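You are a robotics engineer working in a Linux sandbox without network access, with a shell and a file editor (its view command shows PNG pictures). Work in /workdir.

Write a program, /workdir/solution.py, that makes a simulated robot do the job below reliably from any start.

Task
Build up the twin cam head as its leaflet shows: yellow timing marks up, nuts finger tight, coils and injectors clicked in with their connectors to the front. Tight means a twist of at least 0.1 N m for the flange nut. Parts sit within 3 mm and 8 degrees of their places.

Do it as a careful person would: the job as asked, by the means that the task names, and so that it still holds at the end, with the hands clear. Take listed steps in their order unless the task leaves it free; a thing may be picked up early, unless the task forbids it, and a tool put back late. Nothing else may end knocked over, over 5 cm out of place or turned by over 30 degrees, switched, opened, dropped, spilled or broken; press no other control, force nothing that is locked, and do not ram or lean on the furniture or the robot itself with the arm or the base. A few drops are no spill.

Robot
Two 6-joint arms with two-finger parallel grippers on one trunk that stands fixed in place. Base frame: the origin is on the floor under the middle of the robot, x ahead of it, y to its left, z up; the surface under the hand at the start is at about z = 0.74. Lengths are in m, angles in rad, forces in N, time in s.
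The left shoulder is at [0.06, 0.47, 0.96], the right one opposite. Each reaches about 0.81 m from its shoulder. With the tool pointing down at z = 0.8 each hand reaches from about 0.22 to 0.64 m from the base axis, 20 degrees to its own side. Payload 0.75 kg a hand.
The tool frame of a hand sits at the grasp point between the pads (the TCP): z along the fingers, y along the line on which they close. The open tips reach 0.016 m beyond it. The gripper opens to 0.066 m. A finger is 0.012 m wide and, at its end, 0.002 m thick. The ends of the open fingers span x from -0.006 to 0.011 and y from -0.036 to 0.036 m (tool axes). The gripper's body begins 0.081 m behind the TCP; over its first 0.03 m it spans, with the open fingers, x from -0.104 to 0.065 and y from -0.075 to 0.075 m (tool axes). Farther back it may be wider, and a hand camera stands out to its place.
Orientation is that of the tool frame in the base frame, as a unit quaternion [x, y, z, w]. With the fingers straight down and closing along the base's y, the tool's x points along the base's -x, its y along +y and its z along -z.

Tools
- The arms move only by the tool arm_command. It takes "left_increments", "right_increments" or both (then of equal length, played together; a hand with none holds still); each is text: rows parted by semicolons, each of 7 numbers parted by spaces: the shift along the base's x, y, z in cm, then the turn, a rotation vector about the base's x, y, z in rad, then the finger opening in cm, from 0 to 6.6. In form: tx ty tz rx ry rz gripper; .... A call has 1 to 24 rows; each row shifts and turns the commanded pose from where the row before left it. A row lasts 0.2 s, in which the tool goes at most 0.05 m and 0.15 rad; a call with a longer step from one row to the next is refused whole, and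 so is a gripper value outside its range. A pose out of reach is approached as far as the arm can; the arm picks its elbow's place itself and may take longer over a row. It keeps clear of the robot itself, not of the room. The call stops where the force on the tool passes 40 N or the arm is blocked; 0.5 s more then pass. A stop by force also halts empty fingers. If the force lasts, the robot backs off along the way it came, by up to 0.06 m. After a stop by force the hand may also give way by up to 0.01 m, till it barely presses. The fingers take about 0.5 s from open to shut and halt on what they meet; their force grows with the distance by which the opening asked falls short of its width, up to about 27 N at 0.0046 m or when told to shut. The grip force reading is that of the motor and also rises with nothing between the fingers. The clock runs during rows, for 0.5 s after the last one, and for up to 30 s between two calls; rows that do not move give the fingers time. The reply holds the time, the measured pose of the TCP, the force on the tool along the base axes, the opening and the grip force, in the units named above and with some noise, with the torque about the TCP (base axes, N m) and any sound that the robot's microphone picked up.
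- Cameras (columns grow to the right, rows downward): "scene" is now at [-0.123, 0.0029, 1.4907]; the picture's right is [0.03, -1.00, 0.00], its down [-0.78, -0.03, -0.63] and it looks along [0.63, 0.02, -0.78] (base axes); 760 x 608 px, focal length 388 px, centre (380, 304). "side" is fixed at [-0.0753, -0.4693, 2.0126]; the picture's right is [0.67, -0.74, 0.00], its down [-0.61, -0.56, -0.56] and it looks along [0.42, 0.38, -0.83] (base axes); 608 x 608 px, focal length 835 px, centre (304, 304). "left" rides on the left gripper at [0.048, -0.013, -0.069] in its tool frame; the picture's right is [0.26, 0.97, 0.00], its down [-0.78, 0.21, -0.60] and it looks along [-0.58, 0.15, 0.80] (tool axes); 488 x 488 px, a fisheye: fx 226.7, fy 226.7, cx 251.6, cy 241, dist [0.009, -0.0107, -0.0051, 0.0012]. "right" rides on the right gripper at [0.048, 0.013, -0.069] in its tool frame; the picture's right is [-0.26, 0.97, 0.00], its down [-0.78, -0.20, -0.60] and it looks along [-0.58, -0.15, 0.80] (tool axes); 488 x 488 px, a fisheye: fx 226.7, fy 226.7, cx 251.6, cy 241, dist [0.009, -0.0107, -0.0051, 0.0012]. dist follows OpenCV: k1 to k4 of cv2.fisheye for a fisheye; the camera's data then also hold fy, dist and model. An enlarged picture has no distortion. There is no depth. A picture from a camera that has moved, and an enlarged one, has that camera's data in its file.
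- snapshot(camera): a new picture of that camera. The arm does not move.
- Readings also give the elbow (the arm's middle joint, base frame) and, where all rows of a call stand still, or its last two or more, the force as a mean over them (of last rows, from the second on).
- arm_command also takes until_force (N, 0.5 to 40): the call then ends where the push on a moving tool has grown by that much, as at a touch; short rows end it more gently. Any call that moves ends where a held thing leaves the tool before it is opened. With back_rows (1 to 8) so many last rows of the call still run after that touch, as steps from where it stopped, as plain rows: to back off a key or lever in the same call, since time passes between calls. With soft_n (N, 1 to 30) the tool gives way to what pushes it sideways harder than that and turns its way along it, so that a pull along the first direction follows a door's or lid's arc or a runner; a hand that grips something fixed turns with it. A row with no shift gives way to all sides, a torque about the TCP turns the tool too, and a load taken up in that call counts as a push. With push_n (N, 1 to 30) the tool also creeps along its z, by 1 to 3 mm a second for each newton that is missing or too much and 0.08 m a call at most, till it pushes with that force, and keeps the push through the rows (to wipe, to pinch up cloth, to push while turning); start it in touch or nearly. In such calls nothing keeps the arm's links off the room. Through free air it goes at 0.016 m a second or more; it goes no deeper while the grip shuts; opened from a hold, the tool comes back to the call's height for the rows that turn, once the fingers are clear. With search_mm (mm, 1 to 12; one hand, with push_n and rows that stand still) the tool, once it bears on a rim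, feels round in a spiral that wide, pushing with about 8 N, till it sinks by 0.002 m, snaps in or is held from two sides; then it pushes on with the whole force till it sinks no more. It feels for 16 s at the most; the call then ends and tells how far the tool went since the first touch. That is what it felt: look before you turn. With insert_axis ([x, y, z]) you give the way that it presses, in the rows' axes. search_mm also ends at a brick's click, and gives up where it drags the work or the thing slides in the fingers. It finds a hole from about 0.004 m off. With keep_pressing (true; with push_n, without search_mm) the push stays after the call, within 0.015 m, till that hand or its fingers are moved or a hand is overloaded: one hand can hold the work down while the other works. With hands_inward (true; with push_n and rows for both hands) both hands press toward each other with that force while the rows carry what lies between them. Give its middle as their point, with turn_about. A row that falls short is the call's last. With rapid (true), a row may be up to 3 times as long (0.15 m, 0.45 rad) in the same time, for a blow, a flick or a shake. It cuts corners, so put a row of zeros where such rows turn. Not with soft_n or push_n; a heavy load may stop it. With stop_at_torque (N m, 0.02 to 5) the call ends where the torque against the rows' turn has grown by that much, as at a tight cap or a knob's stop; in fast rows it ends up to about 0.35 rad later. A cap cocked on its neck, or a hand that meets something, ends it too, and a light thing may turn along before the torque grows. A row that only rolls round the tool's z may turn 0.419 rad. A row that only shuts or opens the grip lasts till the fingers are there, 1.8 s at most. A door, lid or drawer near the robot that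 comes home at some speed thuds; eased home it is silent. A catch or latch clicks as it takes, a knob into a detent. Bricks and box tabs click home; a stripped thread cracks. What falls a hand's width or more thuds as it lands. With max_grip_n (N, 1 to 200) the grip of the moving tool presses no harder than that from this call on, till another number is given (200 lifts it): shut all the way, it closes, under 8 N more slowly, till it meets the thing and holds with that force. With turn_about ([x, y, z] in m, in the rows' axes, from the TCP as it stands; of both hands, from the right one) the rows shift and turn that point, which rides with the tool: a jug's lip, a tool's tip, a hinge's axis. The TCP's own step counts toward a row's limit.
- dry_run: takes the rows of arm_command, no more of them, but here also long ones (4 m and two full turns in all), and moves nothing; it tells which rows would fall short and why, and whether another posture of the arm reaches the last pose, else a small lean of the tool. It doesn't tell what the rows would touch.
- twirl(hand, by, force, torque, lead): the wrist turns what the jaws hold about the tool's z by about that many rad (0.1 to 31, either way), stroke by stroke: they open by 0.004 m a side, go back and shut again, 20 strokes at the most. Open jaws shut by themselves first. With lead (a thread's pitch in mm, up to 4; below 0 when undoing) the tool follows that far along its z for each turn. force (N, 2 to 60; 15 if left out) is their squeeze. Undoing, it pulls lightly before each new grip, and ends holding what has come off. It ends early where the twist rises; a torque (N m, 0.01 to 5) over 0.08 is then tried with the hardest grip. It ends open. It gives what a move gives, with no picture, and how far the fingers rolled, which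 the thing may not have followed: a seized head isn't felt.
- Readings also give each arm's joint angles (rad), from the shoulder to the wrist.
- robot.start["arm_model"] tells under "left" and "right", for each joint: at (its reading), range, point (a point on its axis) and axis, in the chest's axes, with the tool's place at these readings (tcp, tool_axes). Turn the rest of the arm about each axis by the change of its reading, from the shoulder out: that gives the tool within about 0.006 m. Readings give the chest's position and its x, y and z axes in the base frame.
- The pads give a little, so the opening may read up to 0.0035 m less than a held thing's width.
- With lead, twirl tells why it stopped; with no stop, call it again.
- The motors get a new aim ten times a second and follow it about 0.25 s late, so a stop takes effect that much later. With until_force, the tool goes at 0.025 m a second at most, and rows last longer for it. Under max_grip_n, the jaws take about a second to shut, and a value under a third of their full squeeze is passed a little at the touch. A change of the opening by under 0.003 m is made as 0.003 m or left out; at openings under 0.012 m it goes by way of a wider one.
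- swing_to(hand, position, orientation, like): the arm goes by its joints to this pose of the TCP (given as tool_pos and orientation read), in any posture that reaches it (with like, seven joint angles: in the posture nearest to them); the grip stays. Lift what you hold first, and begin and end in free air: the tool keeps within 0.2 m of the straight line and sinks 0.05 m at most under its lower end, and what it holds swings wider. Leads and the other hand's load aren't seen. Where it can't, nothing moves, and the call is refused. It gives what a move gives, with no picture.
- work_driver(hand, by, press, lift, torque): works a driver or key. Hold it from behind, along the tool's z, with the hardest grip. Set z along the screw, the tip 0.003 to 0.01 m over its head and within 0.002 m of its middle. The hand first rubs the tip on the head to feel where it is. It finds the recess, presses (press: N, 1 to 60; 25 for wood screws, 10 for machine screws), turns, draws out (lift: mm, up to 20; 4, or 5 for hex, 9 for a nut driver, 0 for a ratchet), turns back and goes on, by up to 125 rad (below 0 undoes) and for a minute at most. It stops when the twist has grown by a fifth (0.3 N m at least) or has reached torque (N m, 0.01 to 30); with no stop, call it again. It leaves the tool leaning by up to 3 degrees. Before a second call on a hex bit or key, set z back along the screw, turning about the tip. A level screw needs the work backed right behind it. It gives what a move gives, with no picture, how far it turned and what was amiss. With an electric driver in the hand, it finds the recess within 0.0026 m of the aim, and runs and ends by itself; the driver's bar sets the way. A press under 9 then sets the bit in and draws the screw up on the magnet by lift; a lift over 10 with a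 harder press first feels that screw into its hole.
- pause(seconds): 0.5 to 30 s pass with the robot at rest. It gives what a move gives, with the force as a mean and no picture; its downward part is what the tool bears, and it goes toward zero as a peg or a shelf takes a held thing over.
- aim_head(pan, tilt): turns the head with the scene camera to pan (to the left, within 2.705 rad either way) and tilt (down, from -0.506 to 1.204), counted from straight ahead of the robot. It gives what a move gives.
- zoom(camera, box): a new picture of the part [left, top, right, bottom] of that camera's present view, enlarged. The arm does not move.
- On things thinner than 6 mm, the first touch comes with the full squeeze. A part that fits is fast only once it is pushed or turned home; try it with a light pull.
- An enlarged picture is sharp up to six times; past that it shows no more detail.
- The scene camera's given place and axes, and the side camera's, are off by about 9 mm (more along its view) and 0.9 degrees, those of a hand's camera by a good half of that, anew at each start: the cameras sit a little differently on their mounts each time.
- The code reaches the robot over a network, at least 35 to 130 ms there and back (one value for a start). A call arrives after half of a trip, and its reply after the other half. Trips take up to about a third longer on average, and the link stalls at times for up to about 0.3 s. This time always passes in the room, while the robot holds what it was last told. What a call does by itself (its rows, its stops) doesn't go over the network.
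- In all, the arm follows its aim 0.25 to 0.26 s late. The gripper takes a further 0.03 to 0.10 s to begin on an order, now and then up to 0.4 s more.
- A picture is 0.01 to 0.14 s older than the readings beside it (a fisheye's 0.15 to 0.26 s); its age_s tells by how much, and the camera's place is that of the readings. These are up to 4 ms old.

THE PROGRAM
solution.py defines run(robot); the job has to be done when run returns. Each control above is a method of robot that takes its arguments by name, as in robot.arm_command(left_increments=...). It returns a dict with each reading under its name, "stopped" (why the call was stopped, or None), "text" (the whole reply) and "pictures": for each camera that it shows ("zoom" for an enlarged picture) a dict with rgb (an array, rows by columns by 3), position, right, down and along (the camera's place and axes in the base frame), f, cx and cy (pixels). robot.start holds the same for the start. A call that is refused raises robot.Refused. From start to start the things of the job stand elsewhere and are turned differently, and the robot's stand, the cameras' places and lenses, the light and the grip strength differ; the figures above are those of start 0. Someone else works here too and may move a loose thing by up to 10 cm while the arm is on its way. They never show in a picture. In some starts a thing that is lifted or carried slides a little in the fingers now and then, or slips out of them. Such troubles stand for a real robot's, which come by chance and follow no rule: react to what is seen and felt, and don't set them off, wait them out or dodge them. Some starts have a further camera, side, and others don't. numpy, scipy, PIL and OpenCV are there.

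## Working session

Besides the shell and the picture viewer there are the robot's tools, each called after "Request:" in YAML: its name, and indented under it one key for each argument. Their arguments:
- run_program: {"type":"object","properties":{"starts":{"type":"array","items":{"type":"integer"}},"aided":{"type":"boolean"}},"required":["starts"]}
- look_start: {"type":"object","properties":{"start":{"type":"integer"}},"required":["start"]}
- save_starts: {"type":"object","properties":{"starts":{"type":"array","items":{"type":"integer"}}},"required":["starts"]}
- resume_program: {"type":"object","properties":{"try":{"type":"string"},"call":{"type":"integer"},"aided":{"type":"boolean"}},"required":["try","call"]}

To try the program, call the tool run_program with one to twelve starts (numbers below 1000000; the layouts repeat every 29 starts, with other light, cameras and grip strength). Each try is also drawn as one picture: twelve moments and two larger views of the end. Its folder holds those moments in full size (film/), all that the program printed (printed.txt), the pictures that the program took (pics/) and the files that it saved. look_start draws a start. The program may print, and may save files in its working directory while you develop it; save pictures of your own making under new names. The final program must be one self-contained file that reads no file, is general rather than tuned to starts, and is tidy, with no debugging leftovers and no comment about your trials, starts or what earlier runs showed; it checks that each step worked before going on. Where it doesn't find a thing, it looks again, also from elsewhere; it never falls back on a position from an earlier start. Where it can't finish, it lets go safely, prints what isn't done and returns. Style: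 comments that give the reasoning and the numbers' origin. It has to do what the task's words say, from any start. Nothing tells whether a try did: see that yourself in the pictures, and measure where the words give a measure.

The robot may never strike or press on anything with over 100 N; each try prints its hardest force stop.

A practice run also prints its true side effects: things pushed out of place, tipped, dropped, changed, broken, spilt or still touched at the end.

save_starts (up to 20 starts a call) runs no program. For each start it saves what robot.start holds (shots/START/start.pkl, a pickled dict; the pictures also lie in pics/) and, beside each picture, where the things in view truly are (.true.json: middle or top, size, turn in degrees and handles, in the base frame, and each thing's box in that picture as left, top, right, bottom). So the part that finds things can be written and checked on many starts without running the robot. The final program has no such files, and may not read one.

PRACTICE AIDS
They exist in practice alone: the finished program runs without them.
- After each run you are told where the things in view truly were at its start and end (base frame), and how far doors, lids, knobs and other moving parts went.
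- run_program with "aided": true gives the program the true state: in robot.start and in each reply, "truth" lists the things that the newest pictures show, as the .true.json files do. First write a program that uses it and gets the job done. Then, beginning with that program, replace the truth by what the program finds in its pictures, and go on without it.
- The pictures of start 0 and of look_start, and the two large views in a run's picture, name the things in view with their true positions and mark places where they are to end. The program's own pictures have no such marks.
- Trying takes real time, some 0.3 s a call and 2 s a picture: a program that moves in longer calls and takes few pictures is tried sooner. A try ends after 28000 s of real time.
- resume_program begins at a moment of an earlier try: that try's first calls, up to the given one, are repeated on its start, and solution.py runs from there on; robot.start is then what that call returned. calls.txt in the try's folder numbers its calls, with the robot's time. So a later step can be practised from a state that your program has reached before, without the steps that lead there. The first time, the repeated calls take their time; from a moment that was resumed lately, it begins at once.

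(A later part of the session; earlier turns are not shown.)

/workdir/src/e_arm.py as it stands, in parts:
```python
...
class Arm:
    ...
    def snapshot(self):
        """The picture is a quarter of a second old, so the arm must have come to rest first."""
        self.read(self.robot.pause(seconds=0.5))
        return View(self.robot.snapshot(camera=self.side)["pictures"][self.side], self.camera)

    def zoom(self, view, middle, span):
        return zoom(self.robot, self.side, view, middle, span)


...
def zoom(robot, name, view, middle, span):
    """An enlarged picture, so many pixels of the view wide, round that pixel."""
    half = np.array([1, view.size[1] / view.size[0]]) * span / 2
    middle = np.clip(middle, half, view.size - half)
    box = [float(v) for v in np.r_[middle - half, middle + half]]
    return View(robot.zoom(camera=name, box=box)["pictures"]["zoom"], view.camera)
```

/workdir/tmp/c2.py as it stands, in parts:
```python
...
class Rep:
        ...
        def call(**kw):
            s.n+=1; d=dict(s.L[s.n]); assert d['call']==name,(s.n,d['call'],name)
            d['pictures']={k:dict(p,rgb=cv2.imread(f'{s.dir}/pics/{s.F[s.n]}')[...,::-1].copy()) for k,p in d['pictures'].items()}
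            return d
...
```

Request:
run_program:
  starts: [22,23,24,25,26,27,28,47,45]

```text
start 22: the program ran to its end; ended at 2592 s after 1399 calls; force stops 0; side effects: none; picture: runs/073_start22/film.png
truly, at the start (base frame, m): bucket tappet middle [0.525, 0.325, 0.755], turned -90.0 degrees; bucket tappet middle [0.525, 0.377, 0.755], turned -90.0 degrees; bucket tappet middle [0.525, 0.429, 0.755], turned -90.0 degrees; bucket tappet middle [0.525, 0.481, 0.755], turned -90.0 degrees; bucket tappet middle [0.581, 0.325, 0.755], turned -90.0 degrees; bucket tappet middle [0.581, 0.377, 0.755], turned -90.0 degrees; bucket tappet middle [0.581, 0.429, 0.755], turned -90.0 degrees; bucket tappet middle [0.581, 0.481, 0.755], turned -90.0 degrees; blue banded camshaft middle [0.619, -0.18, 0.773], turned -90.0 degrees; red banded camshaft middle [0.683, -0.18, 0.773], turned -90.0 degrees; bearing bridge middle [0.469, -0.133, 0.749], turned -3.0 degrees; bearing bridge middle [0.38, -0.051, 0.749], turned 29.0 degrees; flange nut middle [0.514, -0.174, 0.746], turned -67.0 degrees; flange nut middle [0.47, -0.335, 0.746], turned -55.0 degrees; flange nut middle [0.528, -0.244, 0.746], turned -85.0 degrees; flange nut middle [0.6, -0.338, 0.746], turned -79.0 degrees
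truly, at the end (base frame, m): bucket tappet middle [0.55, 0.063, 0.823], turned -90.0 degrees; bucket tappet middle [0.55, 0.099, 0.823], turned -180.0 degrees; bucket tappet middle [0.55, 0.151, 0.823], turned -119.0 degrees; bucket tappet middle [0.55, 0.187, 0.823], turned -166.0 degrees; bucket tappet middle [0.64, 0.063, 0.823], turned -90.0 degrees; bucket tappet middle [0.64, 0.099, 0.823], turned 180.0 degrees; bucket tappet middle [0.64, 0.151, 0.823], turned -73.0 degrees; bucket tappet middle [0.64, 0.187, 0.823], turned -90.0 degrees; blue banded camshaft middle [0.55, 0.131, 0.85], turned -90.0 degrees; red banded camshaft middle [0.64, 0.131, 0.85], turned -90.0 degrees; bearing bridge middle [0.595, 0.22, 0.859], turned 90.0 degrees; bearing bridge middle [0.596, 0.03, 0.859], turned 90.0 degrees; flange nut middle [0.525, 0.03, 0.875], turned -29.0 degrees; flange nut middle [0.665, 0.03, 0.875], turned 106.0 degrees; flange nut middle [0.665, 0.22, 0.875], turned 1.0 degrees; flange nut middle [0.525, 0.22, 0.875], turned 44.0 degrees
Setback: the bridge is not where it was.
Setback: the nut is not on its stud.
The head is built.

start 23: the program ran to its end; ended at 2591 s after 1377 calls; force stops 0; side effects: none; picture: runs/073_start23/film.png
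truly, at the start (base frame, m): bucket tappet middle [0.525, 0.325, 0.755], turned -90.0 degrees; bucket tappet middle [0.525, 0.377, 0.755], turned -90.0 degrees; bucket tappet middle [0.525, 0.429, 0.755], turned -90.0 degrees; bucket tappet middle [0.525, 0.481, 0.755], turned -90.0 degrees; bucket tappet middle [0.581, 0.325, 0.755], turned -90.0 degrees; bucket tappet middle [0.581, 0.377, 0.755], turned -90.0 degrees; bucket tappet middle [0.581, 0.429, 0.755], turned -90.0 degrees; bucket tappet middle [0.581, 0.481, 0.755], turned -90.0 degrees; blue banded camshaft middle [0.619, -0.18, 0.773], turned -90.0 degrees; red banded camshaft middle [0.683, -0.18, 0.773], turned -90.0 degrees; bearing bridge middle [0.544, -0.117, 0.749], turned 1.0 degrees; bearing bridge middle [0.437, -0.143, 0.749], turned -30.0 degrees; flange nut middle [0.45, -0.258, 0.746], turned -96.0 degrees; flange nut middle [0.509, -0.34, 0.746], turned -62.0 degrees; flange nut middle [0.538, -0.245, 0.746], turned -81.0 degrees; flange nut middle [0.429, -0.299, 0.746], turned -112.0 degrees
truly, at the end (base frame, m): bucket tappet middle [0.55, 0.063, 0.823], turned -90.0 degrees; bucket tappet middle [0.55, 0.099, 0.823], turned -164.0 degrees; bucket tappet middle [0.55, 0.151, 0.823], turned -120.0 degrees; bucket tappet middle [0.55, 0.187, 0.823], turned -180.0 degrees; bucket tappet middle [0.64, 0.063, 0.823], turned -90.0 degrees; bucket tappet middle [0.64, 0.099, 0.823], turned -105.0 degrees; bucket tappet middle [0.64, 0.151, 0.823], turned -150.0 degrees; bucket tappet middle [0.64, 0.187, 0.823], turned -106.0 degrees; blue banded camshaft middle [0.55, 0.13, 0.85], turned -90.0 degrees; red banded camshaft middle [0.64, 0.129, 0.85], turned -90.0 degrees; bearing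 bridge middle [0.596, 0.22, 0.859], turned 90.0 degrees; bearing bridge middle [0.596, 0.03, 0.859], turned 90.0 degrees; flange nut middle [0.525, 0.03, 0.875], turned 28.0 degrees; flange nut middle [0.665, 0.22, 0.875], turned 121.0 degrees; flange nut middle [0.525, 0.22, 0.875], turned 47.0 degrees; flange nut middle [0.665, 0.03, 0.875], turned 47.0 degrees
The head is built.

start 24: the program ran to its end; ended at 2681 s after 1382 calls; force stops 0; side effects: none; picture: runs/073_start24/film.png
truly, at the start (base frame, m): bucket tappet middle [0.525, 0.325, 0.755], turned -90.0 degrees; bucket tappet middle [0.525, 0.377, 0.755], turned -90.0 degrees; bucket tappet middle [0.525, 0.429, 0.755], turned -90.0 degrees; bucket tappet middle [0.525, 0.481, 0.755], turned -90.0 degrees; bucket tappet middle [0.581, 0.325, 0.755], turned -90.0 degrees; bucket tappet middle [0.581, 0.377, 0.755], turned -90.0 degrees; bucket tappet middle [0.581, 0.429, 0.755], turned -90.0 degrees; bucket tappet middle [0.581, 0.481, 0.755], turned -90.0 degrees; blue banded camshaft middle [0.619, -0.18, 0.773], turned -90.0 degrees; red banded camshaft middle [0.683, -0.18, 0.773], turned -90.0 degrees; bearing bridge middle [0.557, -0.145, 0.749], turned 1.0 degrees; bearing bridge middle [0.39, -0.044, 0.749], turned 15.0 degrees; flange nut middle [0.502, -0.195, 0.746], turned -87.0 degrees; flange nut middle [0.599, -0.346, 0.746], turned -119.0 degrees; flange nut middle [0.467, -0.256, 0.746], turned -106.0 degrees; flange nut middle [0.444, -0.331, 0.746], turned -72.0 degrees
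truly, at the end (base frame, m): bucket tappet middle [0.55, 0.063, 0.823], turned -165.0 degrees; bucket tappet middle [0.55, 0.099, 0.823], turned -90.0 degrees; bucket tappet middle [0.55, 0.151, 0.823], turned -119.0 degrees; bucket tappet middle [0.55, 0.187, 0.823], turned -166.0 degrees; bucket tappet middle [0.64, 0.063, 0.823], turned -90.0 degrees; bucket tappet middle [0.64, 0.099, 0.823], turned -106.0 degrees; bucket tappet middle [0.64, 0.151, 0.823], turned -151.0 degrees; bucket tappet middle [0.64, 0.187, 0.823], turned -104.0 degrees; blue banded camshaft middle [0.55, 0.131, 0.85], turned -90.0 degrees; red banded camshaft middle [0.64, 0.131, 0.85], turned -90.0 degrees; bearing bridge middle [0.596, 0.22, 0.859], turned -90.0 degrees; bearing bridge middle [0.595, 0.03, 0.859], turned 90.0 degrees; flange nut middle [0.665, 0.22, 0.875], turned 77.0 degrees; flange nut middle [0.525, 0.22, 0.875], turned -9.0 degrees; flange nut middle [0.525, 0.03, 0.875], turned 37.0 degrees; flange nut middle [0.665, 0.03, 0.875], turned 111.0 degrees
Setback: the fingers do not get to the camshaft.
Setback: something is in the way of the camshaft.
The head is built.

start 25: the program ran to its end; ended at 1890 s after 978 calls; force stops 0; side effects: none; picture: runs/073_start25/film.png
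truly, at the start (base frame, m): bucket tappet middle [0.525, 0.325, 0.755], turned -90.0 degrees; bucket tappet middle [0.525, 0.377, 0.755], turned -90.0 degrees; bucket tappet middle [0.525, 0.429, 0.755], turned -90.0 degrees; bucket tappet middle [0.525, 0.481, 0.755], turned -90.0 degrees; bucket tappet middle [0.581, 0.325, 0.755], turned -90.0 degrees; bucket tappet middle [0.581, 0.377, 0.755], turned -90.0 degrees; bucket tappet middle [0.581, 0.429, 0.755], turned -90.0 degrees; bucket tappet middle [0.581, 0.481, 0.755], turned -90.0 degrees; blue banded camshaft middle [0.619, -0.18, 0.773], turned -90.0 degrees; red banded camshaft middle [0.683, -0.18, 0.773], turned -90.0 degrees; bearing bridge middle [0.559, -0.132, 0.749], turned 2.0 degrees; bearing bridge middle [0.382, -0.013, 0.749], turned -30.0 degrees; flange nut middle [0.468, -0.13, 0.746], turned -107.0 degrees; flange nut middle [0.428, -0.185, 0.746], turned -74.0 degrees; flange nut middle [0.552, -0.268, 0.746], turned -102.0 degrees; flange nut middle [0.488, -0.184, 0.746], turned -122.0 degrees
truly, at the end (base frame, m): bucket tappet middle [0.55, 0.063, 0.823], turned -90.0 degrees; bucket tappet middle [0.55, 0.099, 0.823], turned -165.0 degrees; bucket tappet middle [0.55, 0.151, 0.823], turned -120.0 degrees; bucket tappet middle [0.55, 0.187, 0.823], turned -164.0 degrees; bucket tappet middle [0.64, 0.063, 0.823], turned -90.0 degrees; bucket tappet middle [0.64, 0.099, 0.823], turned 180.0 degrees; bucket tappet middle [0.64, 0.151, 0.823], turned -75.0 degrees; bucket tappet middle [0.64, 0.187, 0.823], turned -89.0 degrees; blue banded camshaft middle [0.55, 0.131, 0.85], turned -90.0 degrees; red banded camshaft middle [0.64, 0.13, 0.85], turned -90.0 degrees; bearing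 bridge middle [0.594, 0.22, 0.859], turned 90.0 degrees; bearing bridge middle [0.596, 0.03, 0.859], turned 90.0 degrees; flange nut middle [0.527, 0.159, 0.832], turned -78.0 degrees; flange nut middle [0.665, 0.03, 0.875], turned 106.0 degrees; flange nut middle [0.552, -0.268, 0.746], turned -102.0 degrees; flange nut middle [0.488, -0.184, 0.746], turned -122.0 degrees
Setback: the fingers missed the nut.
Setback: the nut is not on its stud.
Setback: no hand can get at the nut.
Setback: no hand can get at the nut.
Setback: no hand can get at the nut.
Setback: no hand can get at the nut.
Setback: no hand can get at the nut.
Setback: no hand can get at the nut.
Setback: no hand can get at the nut.
Setback: no hand can get at the nut.
Setback: no hand can get at the nut.
Setback: no hand can get at the nut.
Setback: no hand can get at the nut.
Setback: no hand can get at the nut.
Stopped: the nut could not be fitted.
Not done: nut, nut, nut, injector, injector, coil, coil

start 26: the program ran to its end; ended at 2691 s after 1447 calls; force stops 0; side effects: none; picture: runs/073_start26/film.png
truly, at the start (base frame, m): bucket tappet middle [0.525, 0.325, 0.755], turned -90.0 degrees; bucket tappet middle [0.525, 0.377, 0.755], turned -90.0 degrees; bucket tappet middle [0.525, 0.429, 0.755], turned -90.0 degrees; bucket tappet middle [0.525, 0.481, 0.755], turned -90.0 degrees; bucket tappet middle [0.581, 0.325, 0.755], turned -90.0 degrees; bucket tappet middle [0.581, 0.377, 0.755], turned -90.0 degrees; bucket tappet middle [0.581, 0.429, 0.755], turned -90.0 degrees; bucket tappet middle [0.581, 0.481, 0.755], turned -90.0 degrees; blue banded camshaft middle [0.619, -0.18, 0.773], turned -90.0 degrees; red banded camshaft middle [0.683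, -0.18, 0.773], turned -90.0 degrees; bearing bridge middle [0.558, -0.133, 0.749], turned 4.0 degrees; bearing bridge middle [0.395, 0.003, 0.749], turned -22.0 degrees; flange nut middle [0.456, -0.133, 0.746], turned -119.0 degrees; flange nut middle [0.498, -0.196, 0.746], turned -66.0 degrees; flange nut middle [0.468, -0.285, 0.746], turned -98.0 degrees; flange nut middle [0.56, -0.319, 0.746], turned -102.0 degrees
truly, at the end (base frame, m): bucket tappet middle [0.55, 0.063, 0.823], turned -90.0 degrees; bucket tappet middle [0.55, 0.099, 0.823], turned -151.0 degrees; bucket tappet middle [0.55, 0.151, 0.823], turned -120.0 degrees; bucket tappet middle [0.55, 0.187, 0.823], turned -179.0 degrees; bucket tappet middle [0.64, 0.063, 0.823], turned -89.0 degrees; bucket tappet middle [0.64, 0.099, 0.823], turned -179.0 degrees; bucket tappet middle [0.64, 0.151, 0.823], turned -149.0 degrees; bucket tappet middle [0.64, 0.187, 0.823], turned -135.0 degrees; blue banded camshaft middle [0.55, 0.13, 0.85], turned -90.0 degrees; red banded camshaft middle [0.64, 0.131, 0.85], turned -90.0 degrees; bearing bridge middle [0.595, 0.22, 0.859], turned 90.0 degrees; bearing bridge middle [0.596, 0.03, 0.859], turned 90.0 degrees; flange nut middle [0.665, 0.03, 0.875], turned 51.0 degrees; flange nut middle [0.665, 0.22, 0.875], turned -6.0 degrees; flange nut middle [0.525, 0.03, 0.875], turned -85.0 degrees; flange nut middle [0.525, 0.22, 0.875], turned 50.0 degrees
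Setback: the fingers do not get to the camshaft.
Setback: the left arm does not reach [637. 125. 880.].
Setback: the left arm does not reach [636. 126. 923.].
The head is built.

start 27: the program ran to its end; ended at 2898 s after 1523 calls; force stops 0; side effects: none; picture: runs/073_start27/film.png
truly, at the start (base frame, m): bucket tappet middle [0.525, 0.325, 0.755], turned -90.0 degrees; bucket tappet middle [0.525, 0.377, 0.755], turned -90.0 degrees; bucket tappet middle [0.525, 0.429, 0.755], turned -90.0 degrees; bucket tappet middle [0.525, 0.481, 0.755], turned -90.0 degrees; bucket tappet middle [0.581, 0.325, 0.755], turned -90.0 degrees; bucket tappet middle [0.581, 0.377, 0.755], turned -90.0 degrees; bucket tappet middle [0.581, 0.429, 0.755], turned -90.0 degrees; bucket tappet middle [0.581, 0.481, 0.755], turned -90.0 degrees; blue banded camshaft middle [0.619, -0.18, 0.773], turned -90.0 degrees; red banded camshaft middle [0.683, -0.18, 0.773], turned -90.0 degrees; bearing bridge middle [0.552, -0.126, 0.749], turned 1.0 degrees; bearing bridge middle [0.456, -0.1, 0.749], turned 5.0 degrees; flange nut middle [0.457, -0.265, 0.746], turned -98.0 degrees; flange nut middle [0.509, -0.202, 0.746], turned -77.0 degrees; flange nut middle [0.512, -0.152, 0.746], turned -115.0 degrees; flange nut middle [0.538, -0.315, 0.746], turned -95.0 degrees
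truly, at the end (base frame, m): bucket tappet middle [0.55, 0.063, 0.823], turned -84.0 degrees; bucket tappet middle [0.55, 0.099, 0.823], turned -165.0 degrees; bucket tappet middle [0.55, 0.151, 0.823], turned -120.0 degrees; bucket tappet middle [0.55, 0.187, 0.823], turned -167.0 degrees; bucket tappet middle [0.64, 0.063, 0.823], turned -90.0 degrees; bucket tappet middle [0.64, 0.099, 0.823], turned -104.0 degrees; bucket tappet middle [0.64, 0.151, 0.823], turned -146.0 degrees; bucket tappet middle [0.64, 0.187, 0.823], turned -105.0 degrees; blue banded camshaft middle [0.55, 0.13, 0.85], turned -90.0 degrees; red banded camshaft middle [0.64, 0.131, 0.85], turned -90.0 degrees; bearing bridge middle [0.595, 0.22, 0.859], turned 90.0 degrees; bearing bridge middle [0.596, 0.03, 0.859], turned 90.0 degrees; flange nut middle [0.665, 0.03, 0.875], turned 42.0 degrees; flange nut middle [0.525, 0.03, 0.875], turned 90.0 degrees; flange nut middle [0.665, 0.22, 0.875], turned 54.0 degrees; flange nut middle [0.525, 0.22, 0.875], turned 49.0 degrees
Setback: the bridge is not where it was.
Setback: the fingers do not get to the nut.
The head is built.

start 28: the program ran to its end; ended at 2922 s after 1630 calls; force stops 0; side effects: none; picture: runs/073_start28/film.png
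truly, at the start (base frame, m): bucket tappet middle [0.525, 0.325, 0.755], turned -90.0 degrees; bucket tappet middle [0.525, 0.377, 0.755], turned -90.0 degrees; bucket tappet middle [0.525, 0.429, 0.755], turned -90.0 degrees; bucket tappet middle [0.525, 0.481, 0.755], turned -90.0 degrees; bucket tappet middle [0.581, 0.325, 0.755], turned -90.0 degrees; bucket tappet middle [0.581, 0.377, 0.755], turned -90.0 degrees; bucket tappet middle [0.581, 0.429, 0.755], turned -90.0 degrees; bucket tappet middle [0.581, 0.481, 0.755], turned -90.0 degrees; blue banded camshaft middle [0.619, -0.18, 0.773], turned -90.0 degrees; red banded camshaft middle [0.683, -0.18, 0.773], turned -90.0 degrees; bearing bridge middle [0.551, -0.109, 0.749], turned 6.0 degrees; bearing bridge middle [0.477, -0.05, 0.749], turned -6.0 degrees; flange nut middle [0.446, -0.18, 0.746], turned -68.0 degrees; flange nut middle [0.562, -0.233, 0.746], turned -72.0 degrees; flange nut middle [0.545, -0.296, 0.746], turned -63.0 degrees; flange nut middle [0.383, -0.221, 0.746], turned -104.0 degrees
truly, at the end (base frame, m): bucket tappet middle [0.55, 0.063, 0.823], turned -167.0 degrees; bucket tappet middle [0.55, 0.099, 0.823], turned -90.0 degrees; bucket tappet middle [0.55, 0.151, 0.823], turned -122.0 degrees; bucket tappet middle [0.55, 0.187, 0.823], turned -165.0 degrees; bucket tappet middle [0.64, 0.063, 0.823], turned -91.0 degrees; bucket tappet middle [0.64, 0.099, 0.823], turned -105.0 degrees; bucket tappet middle [0.64, 0.151, 0.823], turned -153.0 degrees; bucket tappet middle [0.64, 0.187, 0.823], turned -105.0 degrees; blue banded camshaft middle [0.55, 0.13, 0.85], turned -90.0 degrees; red banded camshaft middle [0.64, 0.13, 0.85], turned -90.0 degrees; bearing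 bridge middle [0.595, 0.22, 0.859], turned 90.0 degrees; bearing bridge middle [0.596, 0.03, 0.859], turned 90.0 degrees; flange nut middle [0.525, 0.03, 0.875], turned 91.0 degrees; flange nut middle [0.525, 0.22, 0.875], turned 46.0 degrees; flange nut middle [0.665, 0.22, 0.875], turned 121.0 degrees; flange nut middle [0.665, 0.03, 0.875], turned 48.0 degrees
Setback: the bridge slipped out of the fingers.
The head is built.

start 47: the program ran to its end; ended at 2701 s after 1487 calls; force stops 0; side effects: none; picture: runs/073_start47/film.png
truly, at the start (base frame, m): bucket tappet middle [0.525, 0.325, 0.755], turned -90.0 degrees; bucket tappet middle [0.525, 0.377, 0.755], turned -90.0 degrees; bucket tappet middle [0.525, 0.429, 0.755], turned -90.0 degrees; bucket tappet middle [0.525, 0.481, 0.755], turned -90.0 degrees; bucket tappet middle [0.581, 0.325, 0.755], turned -90.0 degrees; bucket tappet middle [0.581, 0.377, 0.755], turned -90.0 degrees; bucket tappet middle [0.581, 0.429, 0.755], turned -90.0 degrees; bucket tappet middle [0.581, 0.481, 0.755], turned -90.0 degrees; blue banded camshaft middle [0.619, -0.18, 0.773], turned -90.0 degrees; red banded camshaft middle [0.683, -0.18, 0.773], turned -90.0 degrees; bearing bridge middle [0.547, -0.111, 0.749], turned 3.0 degrees; bearing bridge middle [0.425, -0.031, 0.749], turned 15.0 degrees; flange nut middle [0.459, -0.206, 0.746], turned -95.0 degrees; flange nut middle [0.446, -0.293, 0.746], turned -59.0 degrees; flange nut middle [0.502, -0.242, 0.746], turned -70.0 degrees; flange nut middle [0.528, -0.3, 0.746], turned -114.0 degrees
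truly, at the end (base frame, m): bucket tappet middle [0.55, 0.063, 0.823], turned -105.0 degrees; bucket tappet middle [0.55, 0.099, 0.823], turned -90.0 degrees; bucket tappet middle [0.55, 0.151, 0.823], turned -120.0 degrees; bucket tappet middle [0.55, 0.187, 0.823], turned 179.0 degrees; bucket tappet middle [0.64, 0.063, 0.823], turned -90.0 degrees; bucket tappet middle [0.64, 0.099, 0.823], turned -105.0 degrees; bucket tappet middle [0.64, 0.151, 0.823], turned -148.0 degrees; bucket tappet middle [0.64, 0.187, 0.823], turned -105.0 degrees; blue banded camshaft middle [0.55, 0.13, 0.85], turned -90.0 degrees; red banded camshaft middle [0.64, 0.13, 0.85], turned -90.0 degrees; bearing bridge middle [0.595, 0.22, 0.859], turned 90.0 degrees; bearing bridge middle [0.595, 0.03, 0.859], turned 90.0 degrees; flange nut middle [0.525, 0.03, 0.875], turned 34.0 degrees; flange nut middle [0.665, 0.03, 0.875], turned 113.0 degrees; flange nut middle [0.665, 0.22, 0.875], turned 63.0 degrees; flange nut middle [0.525, 0.22, 0.875], turned -17.0 degrees
Setback: the bridge slipped out of the fingers.
Setback: the nut is not on its stud.
Setback: the fingers do not get to the nut.
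Setback: the nut is not where it was.
Setback: the coil slipped out of the fingers.
The head is built.

start 45: the program ran to its end; ended at 2529 s after 1352 calls; force stops 1, the hardest at 40 N; side effects: none; picture: runs/073_start45/film.png
truly, at the start (base frame, m): bucket tappet middle [0.525, 0.325, 0.755], turned -90.0 degrees; bucket tappet middle [0.525, 0.377, 0.755], turned -90.0 degrees; bucket tappet middle [0.525, 0.429, 0.755], turned -90.0 degrees; bucket tappet middle [0.525, 0.481, 0.755], turned -90.0 degrees; bucket tappet middle [0.581, 0.325, 0.755], turned -90.0 degrees; bucket tappet middle [0.581, 0.377, 0.755], turned -90.0 degrees; bucket tappet middle [0.581, 0.429, 0.755], turned -90.0 degrees; bucket tappet middle [0.581, 0.481, 0.755], turned -90.0 degrees; blue banded camshaft middle [0.619, -0.18, 0.773], turned -90.0 degrees; red banded camshaft middle [0.683, -0.18, 0.773], turned -90.0 degrees; bearing bridge middle [0.463, -0.081, 0.749], turned 1.0 degrees; bearing bridge middle [0.421, -0.073, 0.749], turned 2.0 degrees; flange nut middle [0.47, -0.26, 0.746], turned -61.0 degrees; flange nut middle [0.545, -0.331, 0.746], turned -72.0 degrees; flange nut middle [0.565, -0.265, 0.746], turned -104.0 degrees; flange nut middle [0.474, -0.31, 0.746], turned -111.0 degrees
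truly, at the end (base frame, m): bucket tappet middle [0.55, 0.063, 0.823], turned -90.0 degrees; bucket tappet middle [0.55, 0.099, 0.823], turned -164.0 degrees; bucket tappet middle [0.55, 0.151, 0.823], turned -120.0 degrees; bucket tappet middle [0.55, 0.187, 0.823], turned 180.0 degrees; bucket tappet middle [0.64, 0.063, 0.823], turned -89.0 degrees; bucket tappet middle [0.64, 0.099, 0.823], turned 180.0 degrees; bucket tappet middle [0.64, 0.151, 0.823], turned -150.0 degrees; bucket tappet middle [0.64, 0.187, 0.823], turned -89.0 degrees; blue banded camshaft middle [0.55, 0.131, 0.85], turned -90.0 degrees; red banded camshaft middle [0.64, 0.13, 0.85], turned -90.0 degrees; bearing bridge middle [0.596, 0.22, 0.859], turned 90.0 degrees; bearing bridge middle [0.596, 0.03, 0.859], turned 90.0 degrees; flange nut middle [0.665, 0.03, 0.875], turned 48.0 degrees; flange nut middle [0.665, 0.22, 0.875], turned 3.0 degrees; flange nut middle [0.525, 0.22, 0.875], turned 47.0 degrees; flange nut middle [0.525, 0.03, 0.875], turned -89.0 degrees
The head is built.
```

```bash
cd /workdir; cat tmp/ends.py; python3 tmp/ends.py runs/073_start{22,23,24,26,27,28,47,45}; ls runs/073_start25; ls runs/073_start25/pics | wc -l; cut -c1-110 runs/073_start25/calls.txt | sed -n '840,935p'
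```

```text
"""Montage: for each run the last scene overview (cropped to the head) and the hand's last two pictures; then frees the disk."""
import sys,os,glob,json,cv2,numpy as np
rows=[]
for run in sys.argv[1:]:
    if not os.path.exists(run+'/end.jpg'):
        fs=sorted(glob.glob(run+'/pics/*.png'),key=lambda f:int(os.path.basename(f).split('_')[0]))
        ims=[cv2.imread(f) for f in fs[-80:]]
        k=max(i for i,(f,im) in enumerate(zip(fs[-80:],ims)) if 'left' in f)
        sc=[im for im in ims if im.shape[1]==760]; ov=np.hstack(sc[-2:])[0:330,480:920]
        row=np.hstack([cv2.resize(ov,(587,440),interpolation=cv2.INTER_CUBIC),cv2.resize(ims[k],(440,440))])
        cv2.putText(row,os.path.basename(run),(5,20),0,0.7,(0,0,255),2); cv2.imwrite(run+'/end.jpg',row)
    rows.append(cv2.imread(run+'/end.jpg'))
if len(rows)%2 and len(rows)>2: rows.append(rows[0]*0)
cv2.imwrite('tmp/a.jpg',np.vstack(rows) if len(rows)<=2 else np.vstack([np.hstack(rows[i:i+2]) for i in range(0,len(rows),2)]))
calls.txt
film
film.png
pics
printed.txt
solution.py
564
840 1580.6 s snapshot
841 1581.1 s zoom
842 1586.8 s arm_command
843 1587.9 s pause
844 1588.0 s snapshot
845 1588.5 s zoom
846 1599.8 s arm_command
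847 1600.0 s zoom
848 1600.1 s zoom
849 1600.4 s zoom
850 1605.8 s arm_command
851 1607.0 s pause
852 1607.1 s snapshot
853 1607.6 s zoom
854 1613.3 s arm_command
855 1614.4 s pause
856 1614.5 s snapshot
857 1615.1 s zoom
858 1626.5 s arm_command
859 1626.7 s zoom
860 1626.8 s zoom
861 1627.1 s zoom
862 1632.5 s arm_command
863 1633.6 s pause
864 1633.8 s snapshot
865 1634.3 s zoom
866 1639.9 s arm_command
867 1641.0 s pause
868 1641.2 s snapshot
869 1641.7 s zoom
870 1653.0 s arm_command
871 1653.1 s zoom
872 1653.3 s zoom
873 1653.5 s zoom
874 1659.0 s arm_command
875 1660.1 s pause
876 1660.3 s snapshot
877 1660.8 s zoom
878 1663.8 s arm_command
879 1664.9 s pause
880 1665.1 s snapshot
881 1665.6 s zoom
882 1677.4 s arm_command
883 1677.5 s zoom
884 1677.7 s zoom
885 1677.9 s zoom
886 1683.4 s arm_command
887 1684.5 s pause
888 1684.7 s snapshot
889 1685.2 s zoom
890 1690.9 s arm_command
891 1692.0 s pause
892 1692.2 s snapshot
893 1692.7 s zoom
894 1704.0 s arm_command
895 1704.1 s zoom
896 1704.3 s zoom
897 1704.6 s zoom
898 1710.0 s arm_command
899 1711.2 s pause
900 1711.3 s snapshot
901 1711.8 s zoom
902 1717.5 s arm_command
903 1718.7 s pause
904 1718.8 s snapshot
905 1719.3 s zoom
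906 1730.7 s arm_command
907 1730.9 s zoom
908 1731.0 s zoom
909 1731.3 s zoom
910 1736.7 s arm_command
911 1737.9 s pause
912 1738.0 s snapshot
913 1738.5 s zoom
914 1744.1 s arm_command
915 1745.3 s pause
916 1745.4 s snapshot
917 1745.9 s zoom
918 1757.2 s arm_command
919 1757.3 s zoom
920 1757.6 s zoom
921 1757.8 s zoom
922 1763.3 s arm_command
923 1764.5 s pause
924 1764.6 s snapshot
925 1765.1 s zoom
926 1770.8 s arm_command
927 1772.0 s pause
928 1772.1 s snapshot
929 1772.7 s zoom
930 1784.0 s arm_command
931 1784.1 s zoom
932 1784.3 s zoom
933 1784.5 s zoom
934 1789.9 s arm_command
935 1791.1 s pause
```

View /workdir/tmp/a.jpg

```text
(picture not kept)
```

```bash
cd /workdir && for s in 22 23 24 26 27 28 47 45; do ls runs/073_start$s/end.jpg >/dev/null && rm -rf runs/073_start$s/pics; done; sed -n '775,842p' runs/073_start25/calls.txt | awk '{printf "%s:%s:%s ",$1,$2,substr($4,1,4)}'; echo; ls runs/073_start25/pics | sort -n | sed -n '405,470p' | tr '\n' ' '; cat mos.py; cat logwrap.py
```

```text
775:1474.2:arm_ 776:1475.2:arm_ 777:1476.4:paus 778:1476.5:snap 779:1476.9:zoom 780:1479.2:arm_ 781:1480.7:arm_ 782:1481.9:arm_ 783:1483.2:arm_ 784:1484.5:arm_ 785:1485.9:arm_ 786:1488.2:arm_ 787:1493.7:arm_ 788:1494.8:paus 789:1495.0:snap 790:1495.4:zoom 791:1497.5:arm_ 792:1498.7:arm_ 793:1500.0:arm_ 794:1501.3:arm_ 795:1502.5:arm_ 796:1503.7:paus 797:1503.8:snap 798:1504.3:zoom 799:1507.8:arm_ 800:1513.1:arm_ 801:1517.8:arm_ 802:1520.3:arm_ 803:1522.5:arm_ 804:1524.1:paus 805:1524.3:snap 806:1524.6:zoom 807:1528.2:arm_ 808:1529.4:paus 809:1529.5:snap 810:1530.0:zoom 811:1533.0:arm_ 812:1534.1:paus 813:1534.2:snap 814:1534.7:zoom 815:1538.8:arm_ 816:1540.0:paus 817:1540.1:snap 818:1540.5:zoom 819:1543.7:arm_ 820:1544.8:paus 821:1545.0:snap 822:1545.4:zoom 823:1551.7:arm_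 824:1552.5:arm_ 825:1552.7:zoom 826:1552.8:zoom 827:1553.1:zoom 828:1559.7:arm_ 829:1560.9:paus 830:1561.0:snap 831:1561.4:zoom 832:1565.0:arm_ 833:1566.2:paus 834:1566.3:snap 835:1566.8:zoom 836:1573.7:arm_ 837:1573.9:zoom 838:1579.3:arm_ 839:1580.5:paus 840:1580.6:snap 841:1581.1:zoom 842:1586.8:arm_ 
900_zoom.json 900_zoom.png 904_left.json 904_left.png 905_zoom.json 905_zoom.png 907_zoom.json 907_zoom.png 908_zoom.json 908_zoom.png 909_zoom.json 909_zoom.png 912_left.json 912_left.png 913_zoom.json 913_zoom.png 916_left.json 916_left.png 917_zoom.json 917_zoom.png 919_zoom.json 919_zoom.png 920_zoom.json 920_zoom.png 921_zoom.json 921_zoom.png 924_left.json 924_left.png 925_zoom.json 925_zoom.png 928_left.json 928_left.png 929_zoom.json 929_zoom.png 931_zoom.json 931_zoom.png 932_zoom.json 932_zoom.png 933_zoom.json 933_zoom.png 936_left.json 936_left.png 937_zoom.json 937_zoom.png 940_left.json 940_left.png 941_zoom.json 941_zoom.png 944_zoom.json 944_zoom.png 945_zoom.json 945_zoom.png 946_zoom.json 946_zoom.png 949_left.json 949_left.png 950_zoom.json 950_zoom.png 953_left.json 953_left.png 954_zoom.json 954_zoom.png 956_zoom.json 956_zoom.png 957_zoom.json 957_zoom.png """mos.py COLS H file... -> tmp/a.jpg ; file may end in :r (right square only) """
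import sys,cv2,numpy as np,glob
cols,H=int(sys.argv[1]),int(sys.argv[2]); ims=[]
for f in sys.argv[3:]:
    f,_,o=f.partition(':'); run,_,v=f.partition('/'); p=glob.glob(f'/workdir/runs/{run}/{v}*')[0] if not f.startswith('/') else f; im=cv2.imread(p)
    if o=='r': im=im[:,-732:]
    if o=='c': h,w=im.shape[:2]; im=im[h//4:3*h//4,w//2-h//4:w//2+h//4]
    ims.append(cv2.resize(im,(int(im.shape[1]*H/im.shape[0]),H),interpolation=cv2.INTER_AREA))
rows=[np.hstack(ims[i:i+cols]) for i in range(0,len(ims),cols)]; W=max(r.shape[1] for r in rows)
cv2.imwrite('/workdir/tmp/a.jpg',np.vstack([np.pad(r,((0,0),(0,W-r.shape[1]),(0,0))) for r in rows]))


# ---- development only
import pickle, time, traceback
np.set_printoptions(precision=2, suppress=True, linewidth=200)
LOG=[]
class Logged:
    def __init__(s,robot): s._r=robot; s.start=robot.start; s.Refused=robot.Refused; s.n=0; s.add('start',{},robot.start)
    def add(s,name,kw,r):
        d={k:v for k,v in r.items() if k not in('pictures',)}; d['call']=name; d['kw']=kw; d['n']=s.n
        d['pictures']={k:{a:b for a,b in p.items() if a!='rgb'} for k,p in r.get('pictures',{}).items()}
        LOG.append(d)
    def __getattr__(s,name):
        f=getattr(s._r,name)
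        def call(**kw):
            r=f(**kw); s.n+=1; s.add(name,kw,r); return r
        return call
def log(*a,**k):
    with open('log.txt','a') as f: print(*a,file=f,**k)
def note(**kw): LOG[-1].setdefault('notes',{}).update(kw)
def run(robot):
    try: experiment(Logged(robot))
    except Exception: print(traceback.format_exc())
    finally: pickle.dump(LOG,open('log.pkl','wb')); import resource; u=resource.getrusage(0); log('PEAK MB',u.ru_maxrss//1024,'cpu',u.ru_utime)
class _P(pickle.Pickler):
    def persistent_id(s,o):
        if isinstance(o,Logged): return 'robot'
        if isinstance(o,type) and globals().get(o.__name__) is o and o.__module__==__name__: return 'class '+o.__name__
    def reducer_override(s,o):
        if type(o).__module__==__name__ and not isinstance(o,(type,Logged)) and hasattr(o,'__dict__') and not callable(o): return (object.__new__,(type(o),),_gs(o) if isinstance(o,View) else o.__dict__)
        return NotImplemented
def checkpoint(cell,name):
    with open('ck_%s.pkl'%name,'wb') as f: _P(f).dump((cell,cell.robot.n))
    log('== checkpoint',name,'call',cell.robot.n)

def _ss(s,d): s.__dict__.update(d); s.fields={}
View.__setstate__=_ss
def restore(robot,path):
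    class U(pickle.Unpickler):
        def persistent_load(s,p): return robot if p=='robot' else globals()[p[6:]]
    cell,robot.n=U(open(path,'rb')).load(); return cell
```

```bash
cd /workdir && ls runs/073_start25/pics | grep png | sort -n | awk -F_ '$1>=765 && $1<=816' | tr '\n' ' '; R=073_start25/pics; python3 mos.py 4 450 $R/779_zoom.png $R/790_zoom.png $R/797_left.png $R/798_zoom.png $R/805_left.png $R/806_zoom.png $R/809_left.png $R/831_zoom.png; grep -n "def put_in" -A40 src/i_cell.py; grep -n "def sink" -A45 src/e_arm.py
```

```text
773_left.png 774_zoom.png 786_left.png 787_zoom.png 791_left.png 792_zoom.png 796_left.png 797_zoom.png 802_zoom.png 803_zoom.png 804_zoom.png 808_right.png 809_zoom.png 403:    def put_in(self, arm, mouth, points, depth, doubts, within=0.7):
404-        """Bring the held part to the pose where these points of it meet their rims, and on by that depth."""
405-        part, outwards = arm.held, unit((mouth[:3, 3] - arm.kinematics.shoulder) * (1, 1, 0))
406-        travel(arm, shift(z=14) @ mouth @ inv(part.T), self.others())
407-        # A touch at the rim skids outwards, which leads in only from the near side.  That is also the
408-        # direction in which the camera is the least sure, so further tries spread along it.
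409-        for beyond in (-0.25, 0.2, -0.7, 0.6):
410-            self.look(arm, part, doubts)
411-            for height in (10, 8, 6):       # the shifts that follow leave the turn as it is
412-                arm.go(shift(z=height) @ mouth @ inv(part.T), pace=8)
413-                log('  go miss', six(difference(part.world, shift(z=height) @ mouth)))
414-                if np.linalg.norm(difference(part.world, mouth)[3:]) < 0.6 * DEG:
415-                    break
416-            done = self.enter(arm, points, apply(mouth, points) + beyond * outwards, depth, within)
417-            log('  ENTER', done, six(difference(part.world, mouth)), 'call', self.robot.n)
418-            if done:
419-                return
420-            arm.go(shift(z=14) @ mouth @ inv(part.T), pace=5, free=False)
421-        raise Trouble(f"the {part.name} does not go in")
422-
423-    def push_down(self, arm, part, forces):
424-        """Press on the part's top with the shut fingertips."""
425-        bearing = arm.kinematics.bearing(part.top) / DEG
426-        goal = max((hold(part.top, tilt, bearing + turned) for turned in (0, -20, 20) for tilt in (32, 40, 24)),
427-                   key=lambda T: min(self.merit(arm, shift(z=4) @ T, 0, self.others()), 0.8))
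428-        arm.opening = 0
429-        travel(arm, shift(z=10) @ goal, self.others())
430-        arm.sink(np.zeros(3), goal[:3, 3], 1.0, above=2)
431-        for _ in range(3):
432-            before = arm.hand.T[2, 3]
433-            arm.slide(np.zeros(3), (0, 0, -2.5), free=False)
434-            if before - arm.hand.T[2, 3] < 1:
435-                break
436-        arm.snap_in(4 * X, forces)
437-        arm.go(within_reach(arm, backed(arm.hand.T, 30)), pace=8, free=False)
438-        arm.grip(36)
439-
440-    def inspect(self, arm, part, T, doubts):
441-        """How far off that pose the part shows: from where the hand is, and then from other sides."""
442-        for turned in (None, 0, 30, -30, 10):
443-            part.T = T
355:    def sink(self, points, goals, within, above=0.0, back=Z, tries=10):
356-        """Bring these points of the hand down to a little above their goals and that near across.
357-        The way is corrected while going down, since joints that keep their way are the most exact."""
358-        owed, before, rise = 0.0, np.inf, 0.0
359-        for k in range(tries):
360-            misses = np.reshape(goals - apply(self.hand.T, points), (-1, 3))
361-            across = misses - np.outer(misses @ back, back)
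362-            height = -np.max(misses @ back) - above
363-            off = np.linalg.norm(across.mean(0)) > within * (1 + (k / tries) ** 2)
364-            if not off and -1.0 < height < 1.3:
365-                return True
366-            owed, before = (owed - rise) * (height > before + rise / 5 and rise < 0), height
367-            rise = -max(height * 0.6, min(height, 2.5)) if height > 0.5 else 0.5 - height + 2.5 * (off and k < tries - 2)
368-            if owed > 9 or not self.slide(points, across + rise * back):      # more than friction can swallow: it is blocked
369-                break
370-        return False
371-
372-    def press(self, point, down, round=0.0, over=None):
373-        """Push down at a point of the hand with so many N, and sideways in a circle with so many.  Given
374-        a pose, the hand is drawn back over it.  A plain shift would skid outwards, as the wrist gives way
375-        more than the shoulder; and of what the shoulder and elbow are asked, four fifths arrive."""
376-        q = self.q if over is None else self.joints_for(shift(z=self.hand.T[2, 3] - over[2, 3]) @ over)
377-        q = self.q if q is None else q
378-        drive, (T, J) = self.drive, self.kinematics.jacobian(q)
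379-        (sag, band), lever = drive.slack(q), apply(self.hand.T, point) - self.hand.T[:3, 3] + T[:3, :3] @ Calibration.TIPS[:3, 3]
380-        angles = np.arange(9) * np.pi / 4 if round else []
381-        commands = [drive.command]
382-        for force in [(0, 0, -down / 2), *[(round * np.cos(a), round * np.sin(a), -down) for a in angles], (0, 0, -down)]:
383-            spring = J.T @ np.r_[force, np.cross(lever, force)] / drive.STIFFNESS / (1, 0.8, 0.8, 1, 1, 1)
384-            commands.append(q + sag + spring + np.clip(5 * spring, -band, band))
385-        return self.play(self.steps_through(commands), commands[-1])
386-
387-    def snap_in(self, point, forces):
388-        """Push down harder and harder till a snap is heard, then ease off."""
389-        start = self.hand.T
390-        for force in forces:
391-            if "snap" not in self.heard:
392-                self.press(point, force, over=start)
393-                log('   press', force, six(difference(self.hand.T, start)), self.force, self.heard)
394-        self.press(point, 1, over=start)
395-
396-    def bear(self, load):
397-        """Stand still with the joints' springs carrying so many N at the fingers, and no more."""
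398-        self.drive.carry(load, self.q)
399-        commands = [self.drive.command, self.q + self.drive.slack(self.q)[0]]
400-        return self.play(self.steps_through(commands), commands[-1])Traceback (most recent call last):
  File "/workdir/mos.py", line 5, in <module>
    f,_,o=f.partition(':'); run,_,v=f.partition('/'); p=glob.glob(f'/workdir/runs/{run}/{v}*')[0] if not f.startswith('/') else f; im=cv2.imread(p)
                                                        ~~~~~~~~~~~~~~~~~~~~~~~~~~~~~~~~~~~~~~^^^
IndexError: list index out of range
```

View /workdir/tmp/a.jpg

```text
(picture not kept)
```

```bash
cd /workdir && cat > tmp/pc.py <<'E'
"""pc.py RUN COLS H call... : montage of the pictures of these calls"""
import sys,glob,os,subprocess
run=sys.argv[1]; calls=[int(l.split()[0]) for l in open(f'/workdir/runs/{run}/calls.txt') if l.split()[-1] in('snapshot','zoom')]
fs=sorted(glob.glob(f'/workdir/runs/{run}/pics/*.png'),key=lambda f:int(os.path.basename(f).split('_')[0]))
m=dict(zip(calls[::-1],fs[::-1])); print(len(calls),len(fs),[os.path.basename(m[int(c)]) for c in sys.argv[4:]])
subprocess.run(['python3','/workdir/mos.py',*sys.argv[2:4],*[m[int(c)] for c in sys.argv[4:]]])
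E
python3 tmp/pc.py 073_start25 4 420 779 790 797 798 805 806 809 831; grep -n "def enter" -A32 src/i_cell.py
```

```text
278 282 ['837_zoom.png', '848_zoom.png', '855_left.png', '856_zoom.png', '864_left.png', '865_zoom.png', '868_left.png', '890_zoom.png']
376:    def enter(self, arm, points, rims, depth, within):
377-        """Lower these points of the held part through these rims, that deep.  A part that stops
378-        short is lifted out again: pushing on would only skid it or wedge it."""
379-        local = apply(arm.held.T, points)
380-        arm.sink(local, rims, within, above=1.8)
381-        misses = np.reshape(rims - apply(arm.hand.T, local), (-1, 3))
382-        log('   poised', -misses.ravel())
383-        if misses[:, 2].max() < -6 or np.linalg.norm(misses[:, :2].mean(0)) > 2:
384-            return False
385-        stuck = 0
386-        for _ in range(9):
387-            before = misses[:, 2].mean()
388-            if before > depth:
389-                return True
390-            if stuck > 2 or (stuck and before < 0.5):
391-                break
392-            if stuck:       # caught in the mouth, on an edge
393-                arm.press(local.reshape(-1, 3).mean(0), 2 + stuck, 1.5 * stuck)
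394-            else:
395-                misses[:, :2] *= 0.6
396-                misses[:, 2] = -min(max(4, 3.5 - before), max(depth + 2 - before, 3))
397-                arm.slide(local, misses, free=False)
398-            misses = np.reshape(rims - apply(arm.hand.T, local), (-1, 3))
399-            log('   press' if stuck else '   down', -misses.ravel(), arm.force[2])
400-            stuck = stuck + 1 if misses[:, 2].mean() < before + 0.7 else 0
401-        return misses[:, 2].mean() > depth
402-
403-    def put_in(self, arm, mouth, points, depth, doubts, within=0.7):
404-        """Bring the held part to the pose where these points of it meet their rims, and on by that depth."""
405-        part, outwards = arm.held, unit((mouth[:3, 3] - arm.kinematics.shoulder) * (1, 1, 0))
406-        travel(arm, shift(z=14) @ mouth @ inv(part.T), self.others())
407-        # A touch at the rim skids outwards, which leads in only from the near side.  That is also the
408-        # direction in which the camera is the least sure, so further tries spread along it.
```

View /workdir/tmp/a.jpg

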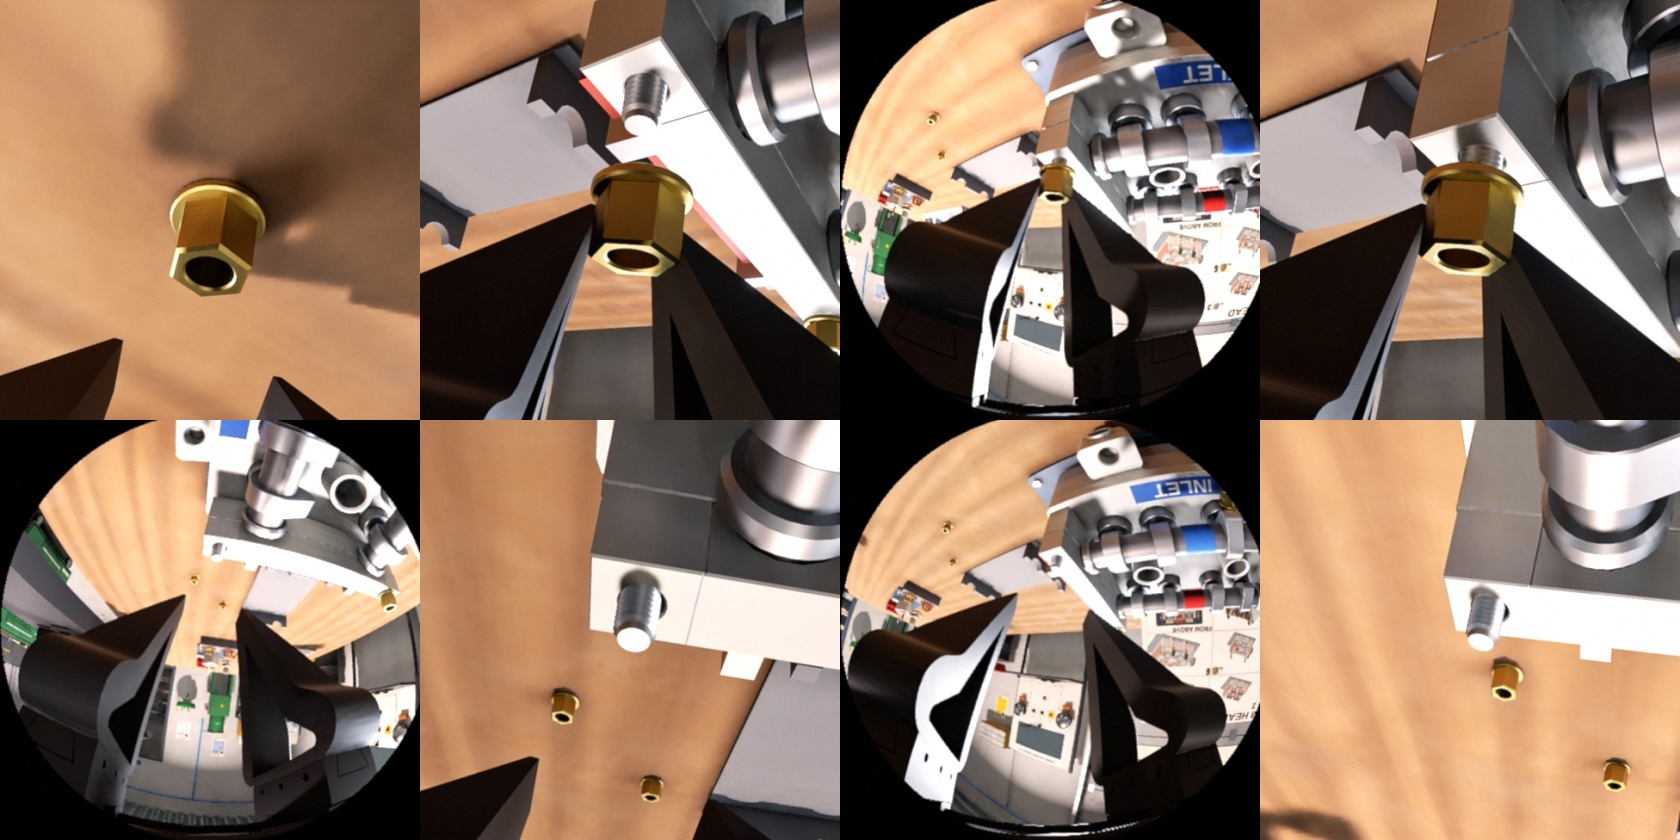

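```bash
cd /workdir; cat > solution.py <<'E'
import numpy as np, cv2
def run(robot):
    r=robot.start
    print({k:r[k] for k in r if k.startswith('left') or k in('t','heard','stopped')})
    r=robot.zoom(camera='left',box=[190,150,330,290])
    cv2.imwrite('z.jpg',np.asarray(r['pictures']['zoom']['rgb'])[...,::-1])
    r=robot.snapshot(camera='left')
    for t in r['truth']:
        if 'flange nut' in t['name']: print(t['centre'],t['tilt'],t['yaw'])
E
```

```text
(no output)
```

Request:
resume_program:
  try: "073_start25"
  call: 798
  aided: true

```text
start 25: the program ran to its end; ended at 1505 s after 2 calls; force stops 0; side effects: twin nut0 is still touched; picture: runs/074_start25/film.png
truly, at the start (base frame, m): bucket tappet middle [0.525, 0.325, 0.755], turned -90.0 degrees; bucket tappet middle [0.525, 0.377, 0.755], turned -90.0 degrees; bucket tappet middle [0.525, 0.429, 0.755], turned -90.0 degrees; bucket tappet middle [0.525, 0.481, 0.755], turned -90.0 degrees; bucket tappet middle [0.581, 0.325, 0.755], turned -90.0 degrees; bucket tappet middle [0.581, 0.377, 0.755], turned -90.0 degrees; bucket tappet middle [0.581, 0.429, 0.755], turned -90.0 degrees; bucket tappet middle [0.581, 0.481, 0.755], turned -90.0 degrees; blue banded camshaft middle [0.619, -0.18, 0.773], turned -90.0 degrees; red banded camshaft middle [0.683, -0.18, 0.773], turned -90.0 degrees; bearing bridge middle [0.559, -0.132, 0.749], turned 2.0 degrees; bearing bridge middle [0.382, -0.013, 0.749], turned -30.0 degrees; flange nut middle [0.468, -0.13, 0.746], turned -107.0 degrees; flange nut middle [0.428, -0.185, 0.746], turned -74.0 degrees; flange nut middle [0.552, -0.268, 0.746], turned -102.0 degrees; flange nut middle [0.488, -0.184,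 0.746], turned -122.0 degrees
truly, at the end (base frame, m): bucket tappet middle [0.55, 0.063, 0.823], turned -90.0 degrees; bucket tappet middle [0.55, 0.099, 0.823], turned -165.0 degrees; bucket tappet middle [0.55, 0.151, 0.823], turned -120.0 degrees; bucket tappet middle [0.55, 0.187, 0.823], turned -164.0 degrees; bucket tappet middle [0.64, 0.063, 0.823], turned -90.0 degrees; bucket tappet middle [0.64, 0.099, 0.823], turned 180.0 degrees; bucket tappet middle [0.64, 0.151, 0.823], turned -75.0 degrees; bucket tappet middle [0.64, 0.187, 0.823], turned -89.0 degrees; blue banded camshaft middle [0.55, 0.131, 0.85], turned -90.0 degrees; red banded camshaft middle [0.64, 0.13, 0.85], turned -90.0 degrees; bearing bridge middle [0.594, 0.22, 0.859], turned 90.0 degrees; bearing bridge middle [0.596, 0.03, 0.859], turned 90.0 degrees; flange nut middle [0.521, 0.032, 0.884], turned -85.0 degrees; flange nut middle [0.665, 0.03, 0.875], turned 106.0 degrees; flange nut middle [0.552, -0.268, 0.746], turned -102.0 degrees; flange nut middle [0.488, -0.184, 0.746], turned -122.0 degrees
{'stopped': None, 't': 1504.3, 'left_tool_pos': [0.5222, 0.0246, 0.899], 'left_orientation': [0.347, 0.892, -0.105, 0.271], 'left_force': [2.8, -2.7, 2.3], 'left_ft_torque': [0.04, 0.07, 0.05], 'left_gripper_width': 0.0124, 'left_grip_force': 33.3, 'left_joint angles': [0.773, 0.719, 0.0, 1.127, -0.028, 0.705, 0.045], 'left_elbow': [0.2341, 0.3013, 1.147]}
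[0.521, 0.032, 0.884] 1 -85.0
[0.665, 0.03, 0.875] 0 106.0
[0.552, -0.268, 0.746] 0 -102.0
[0.488, -0.184, 0.746] 0 -122.0
```

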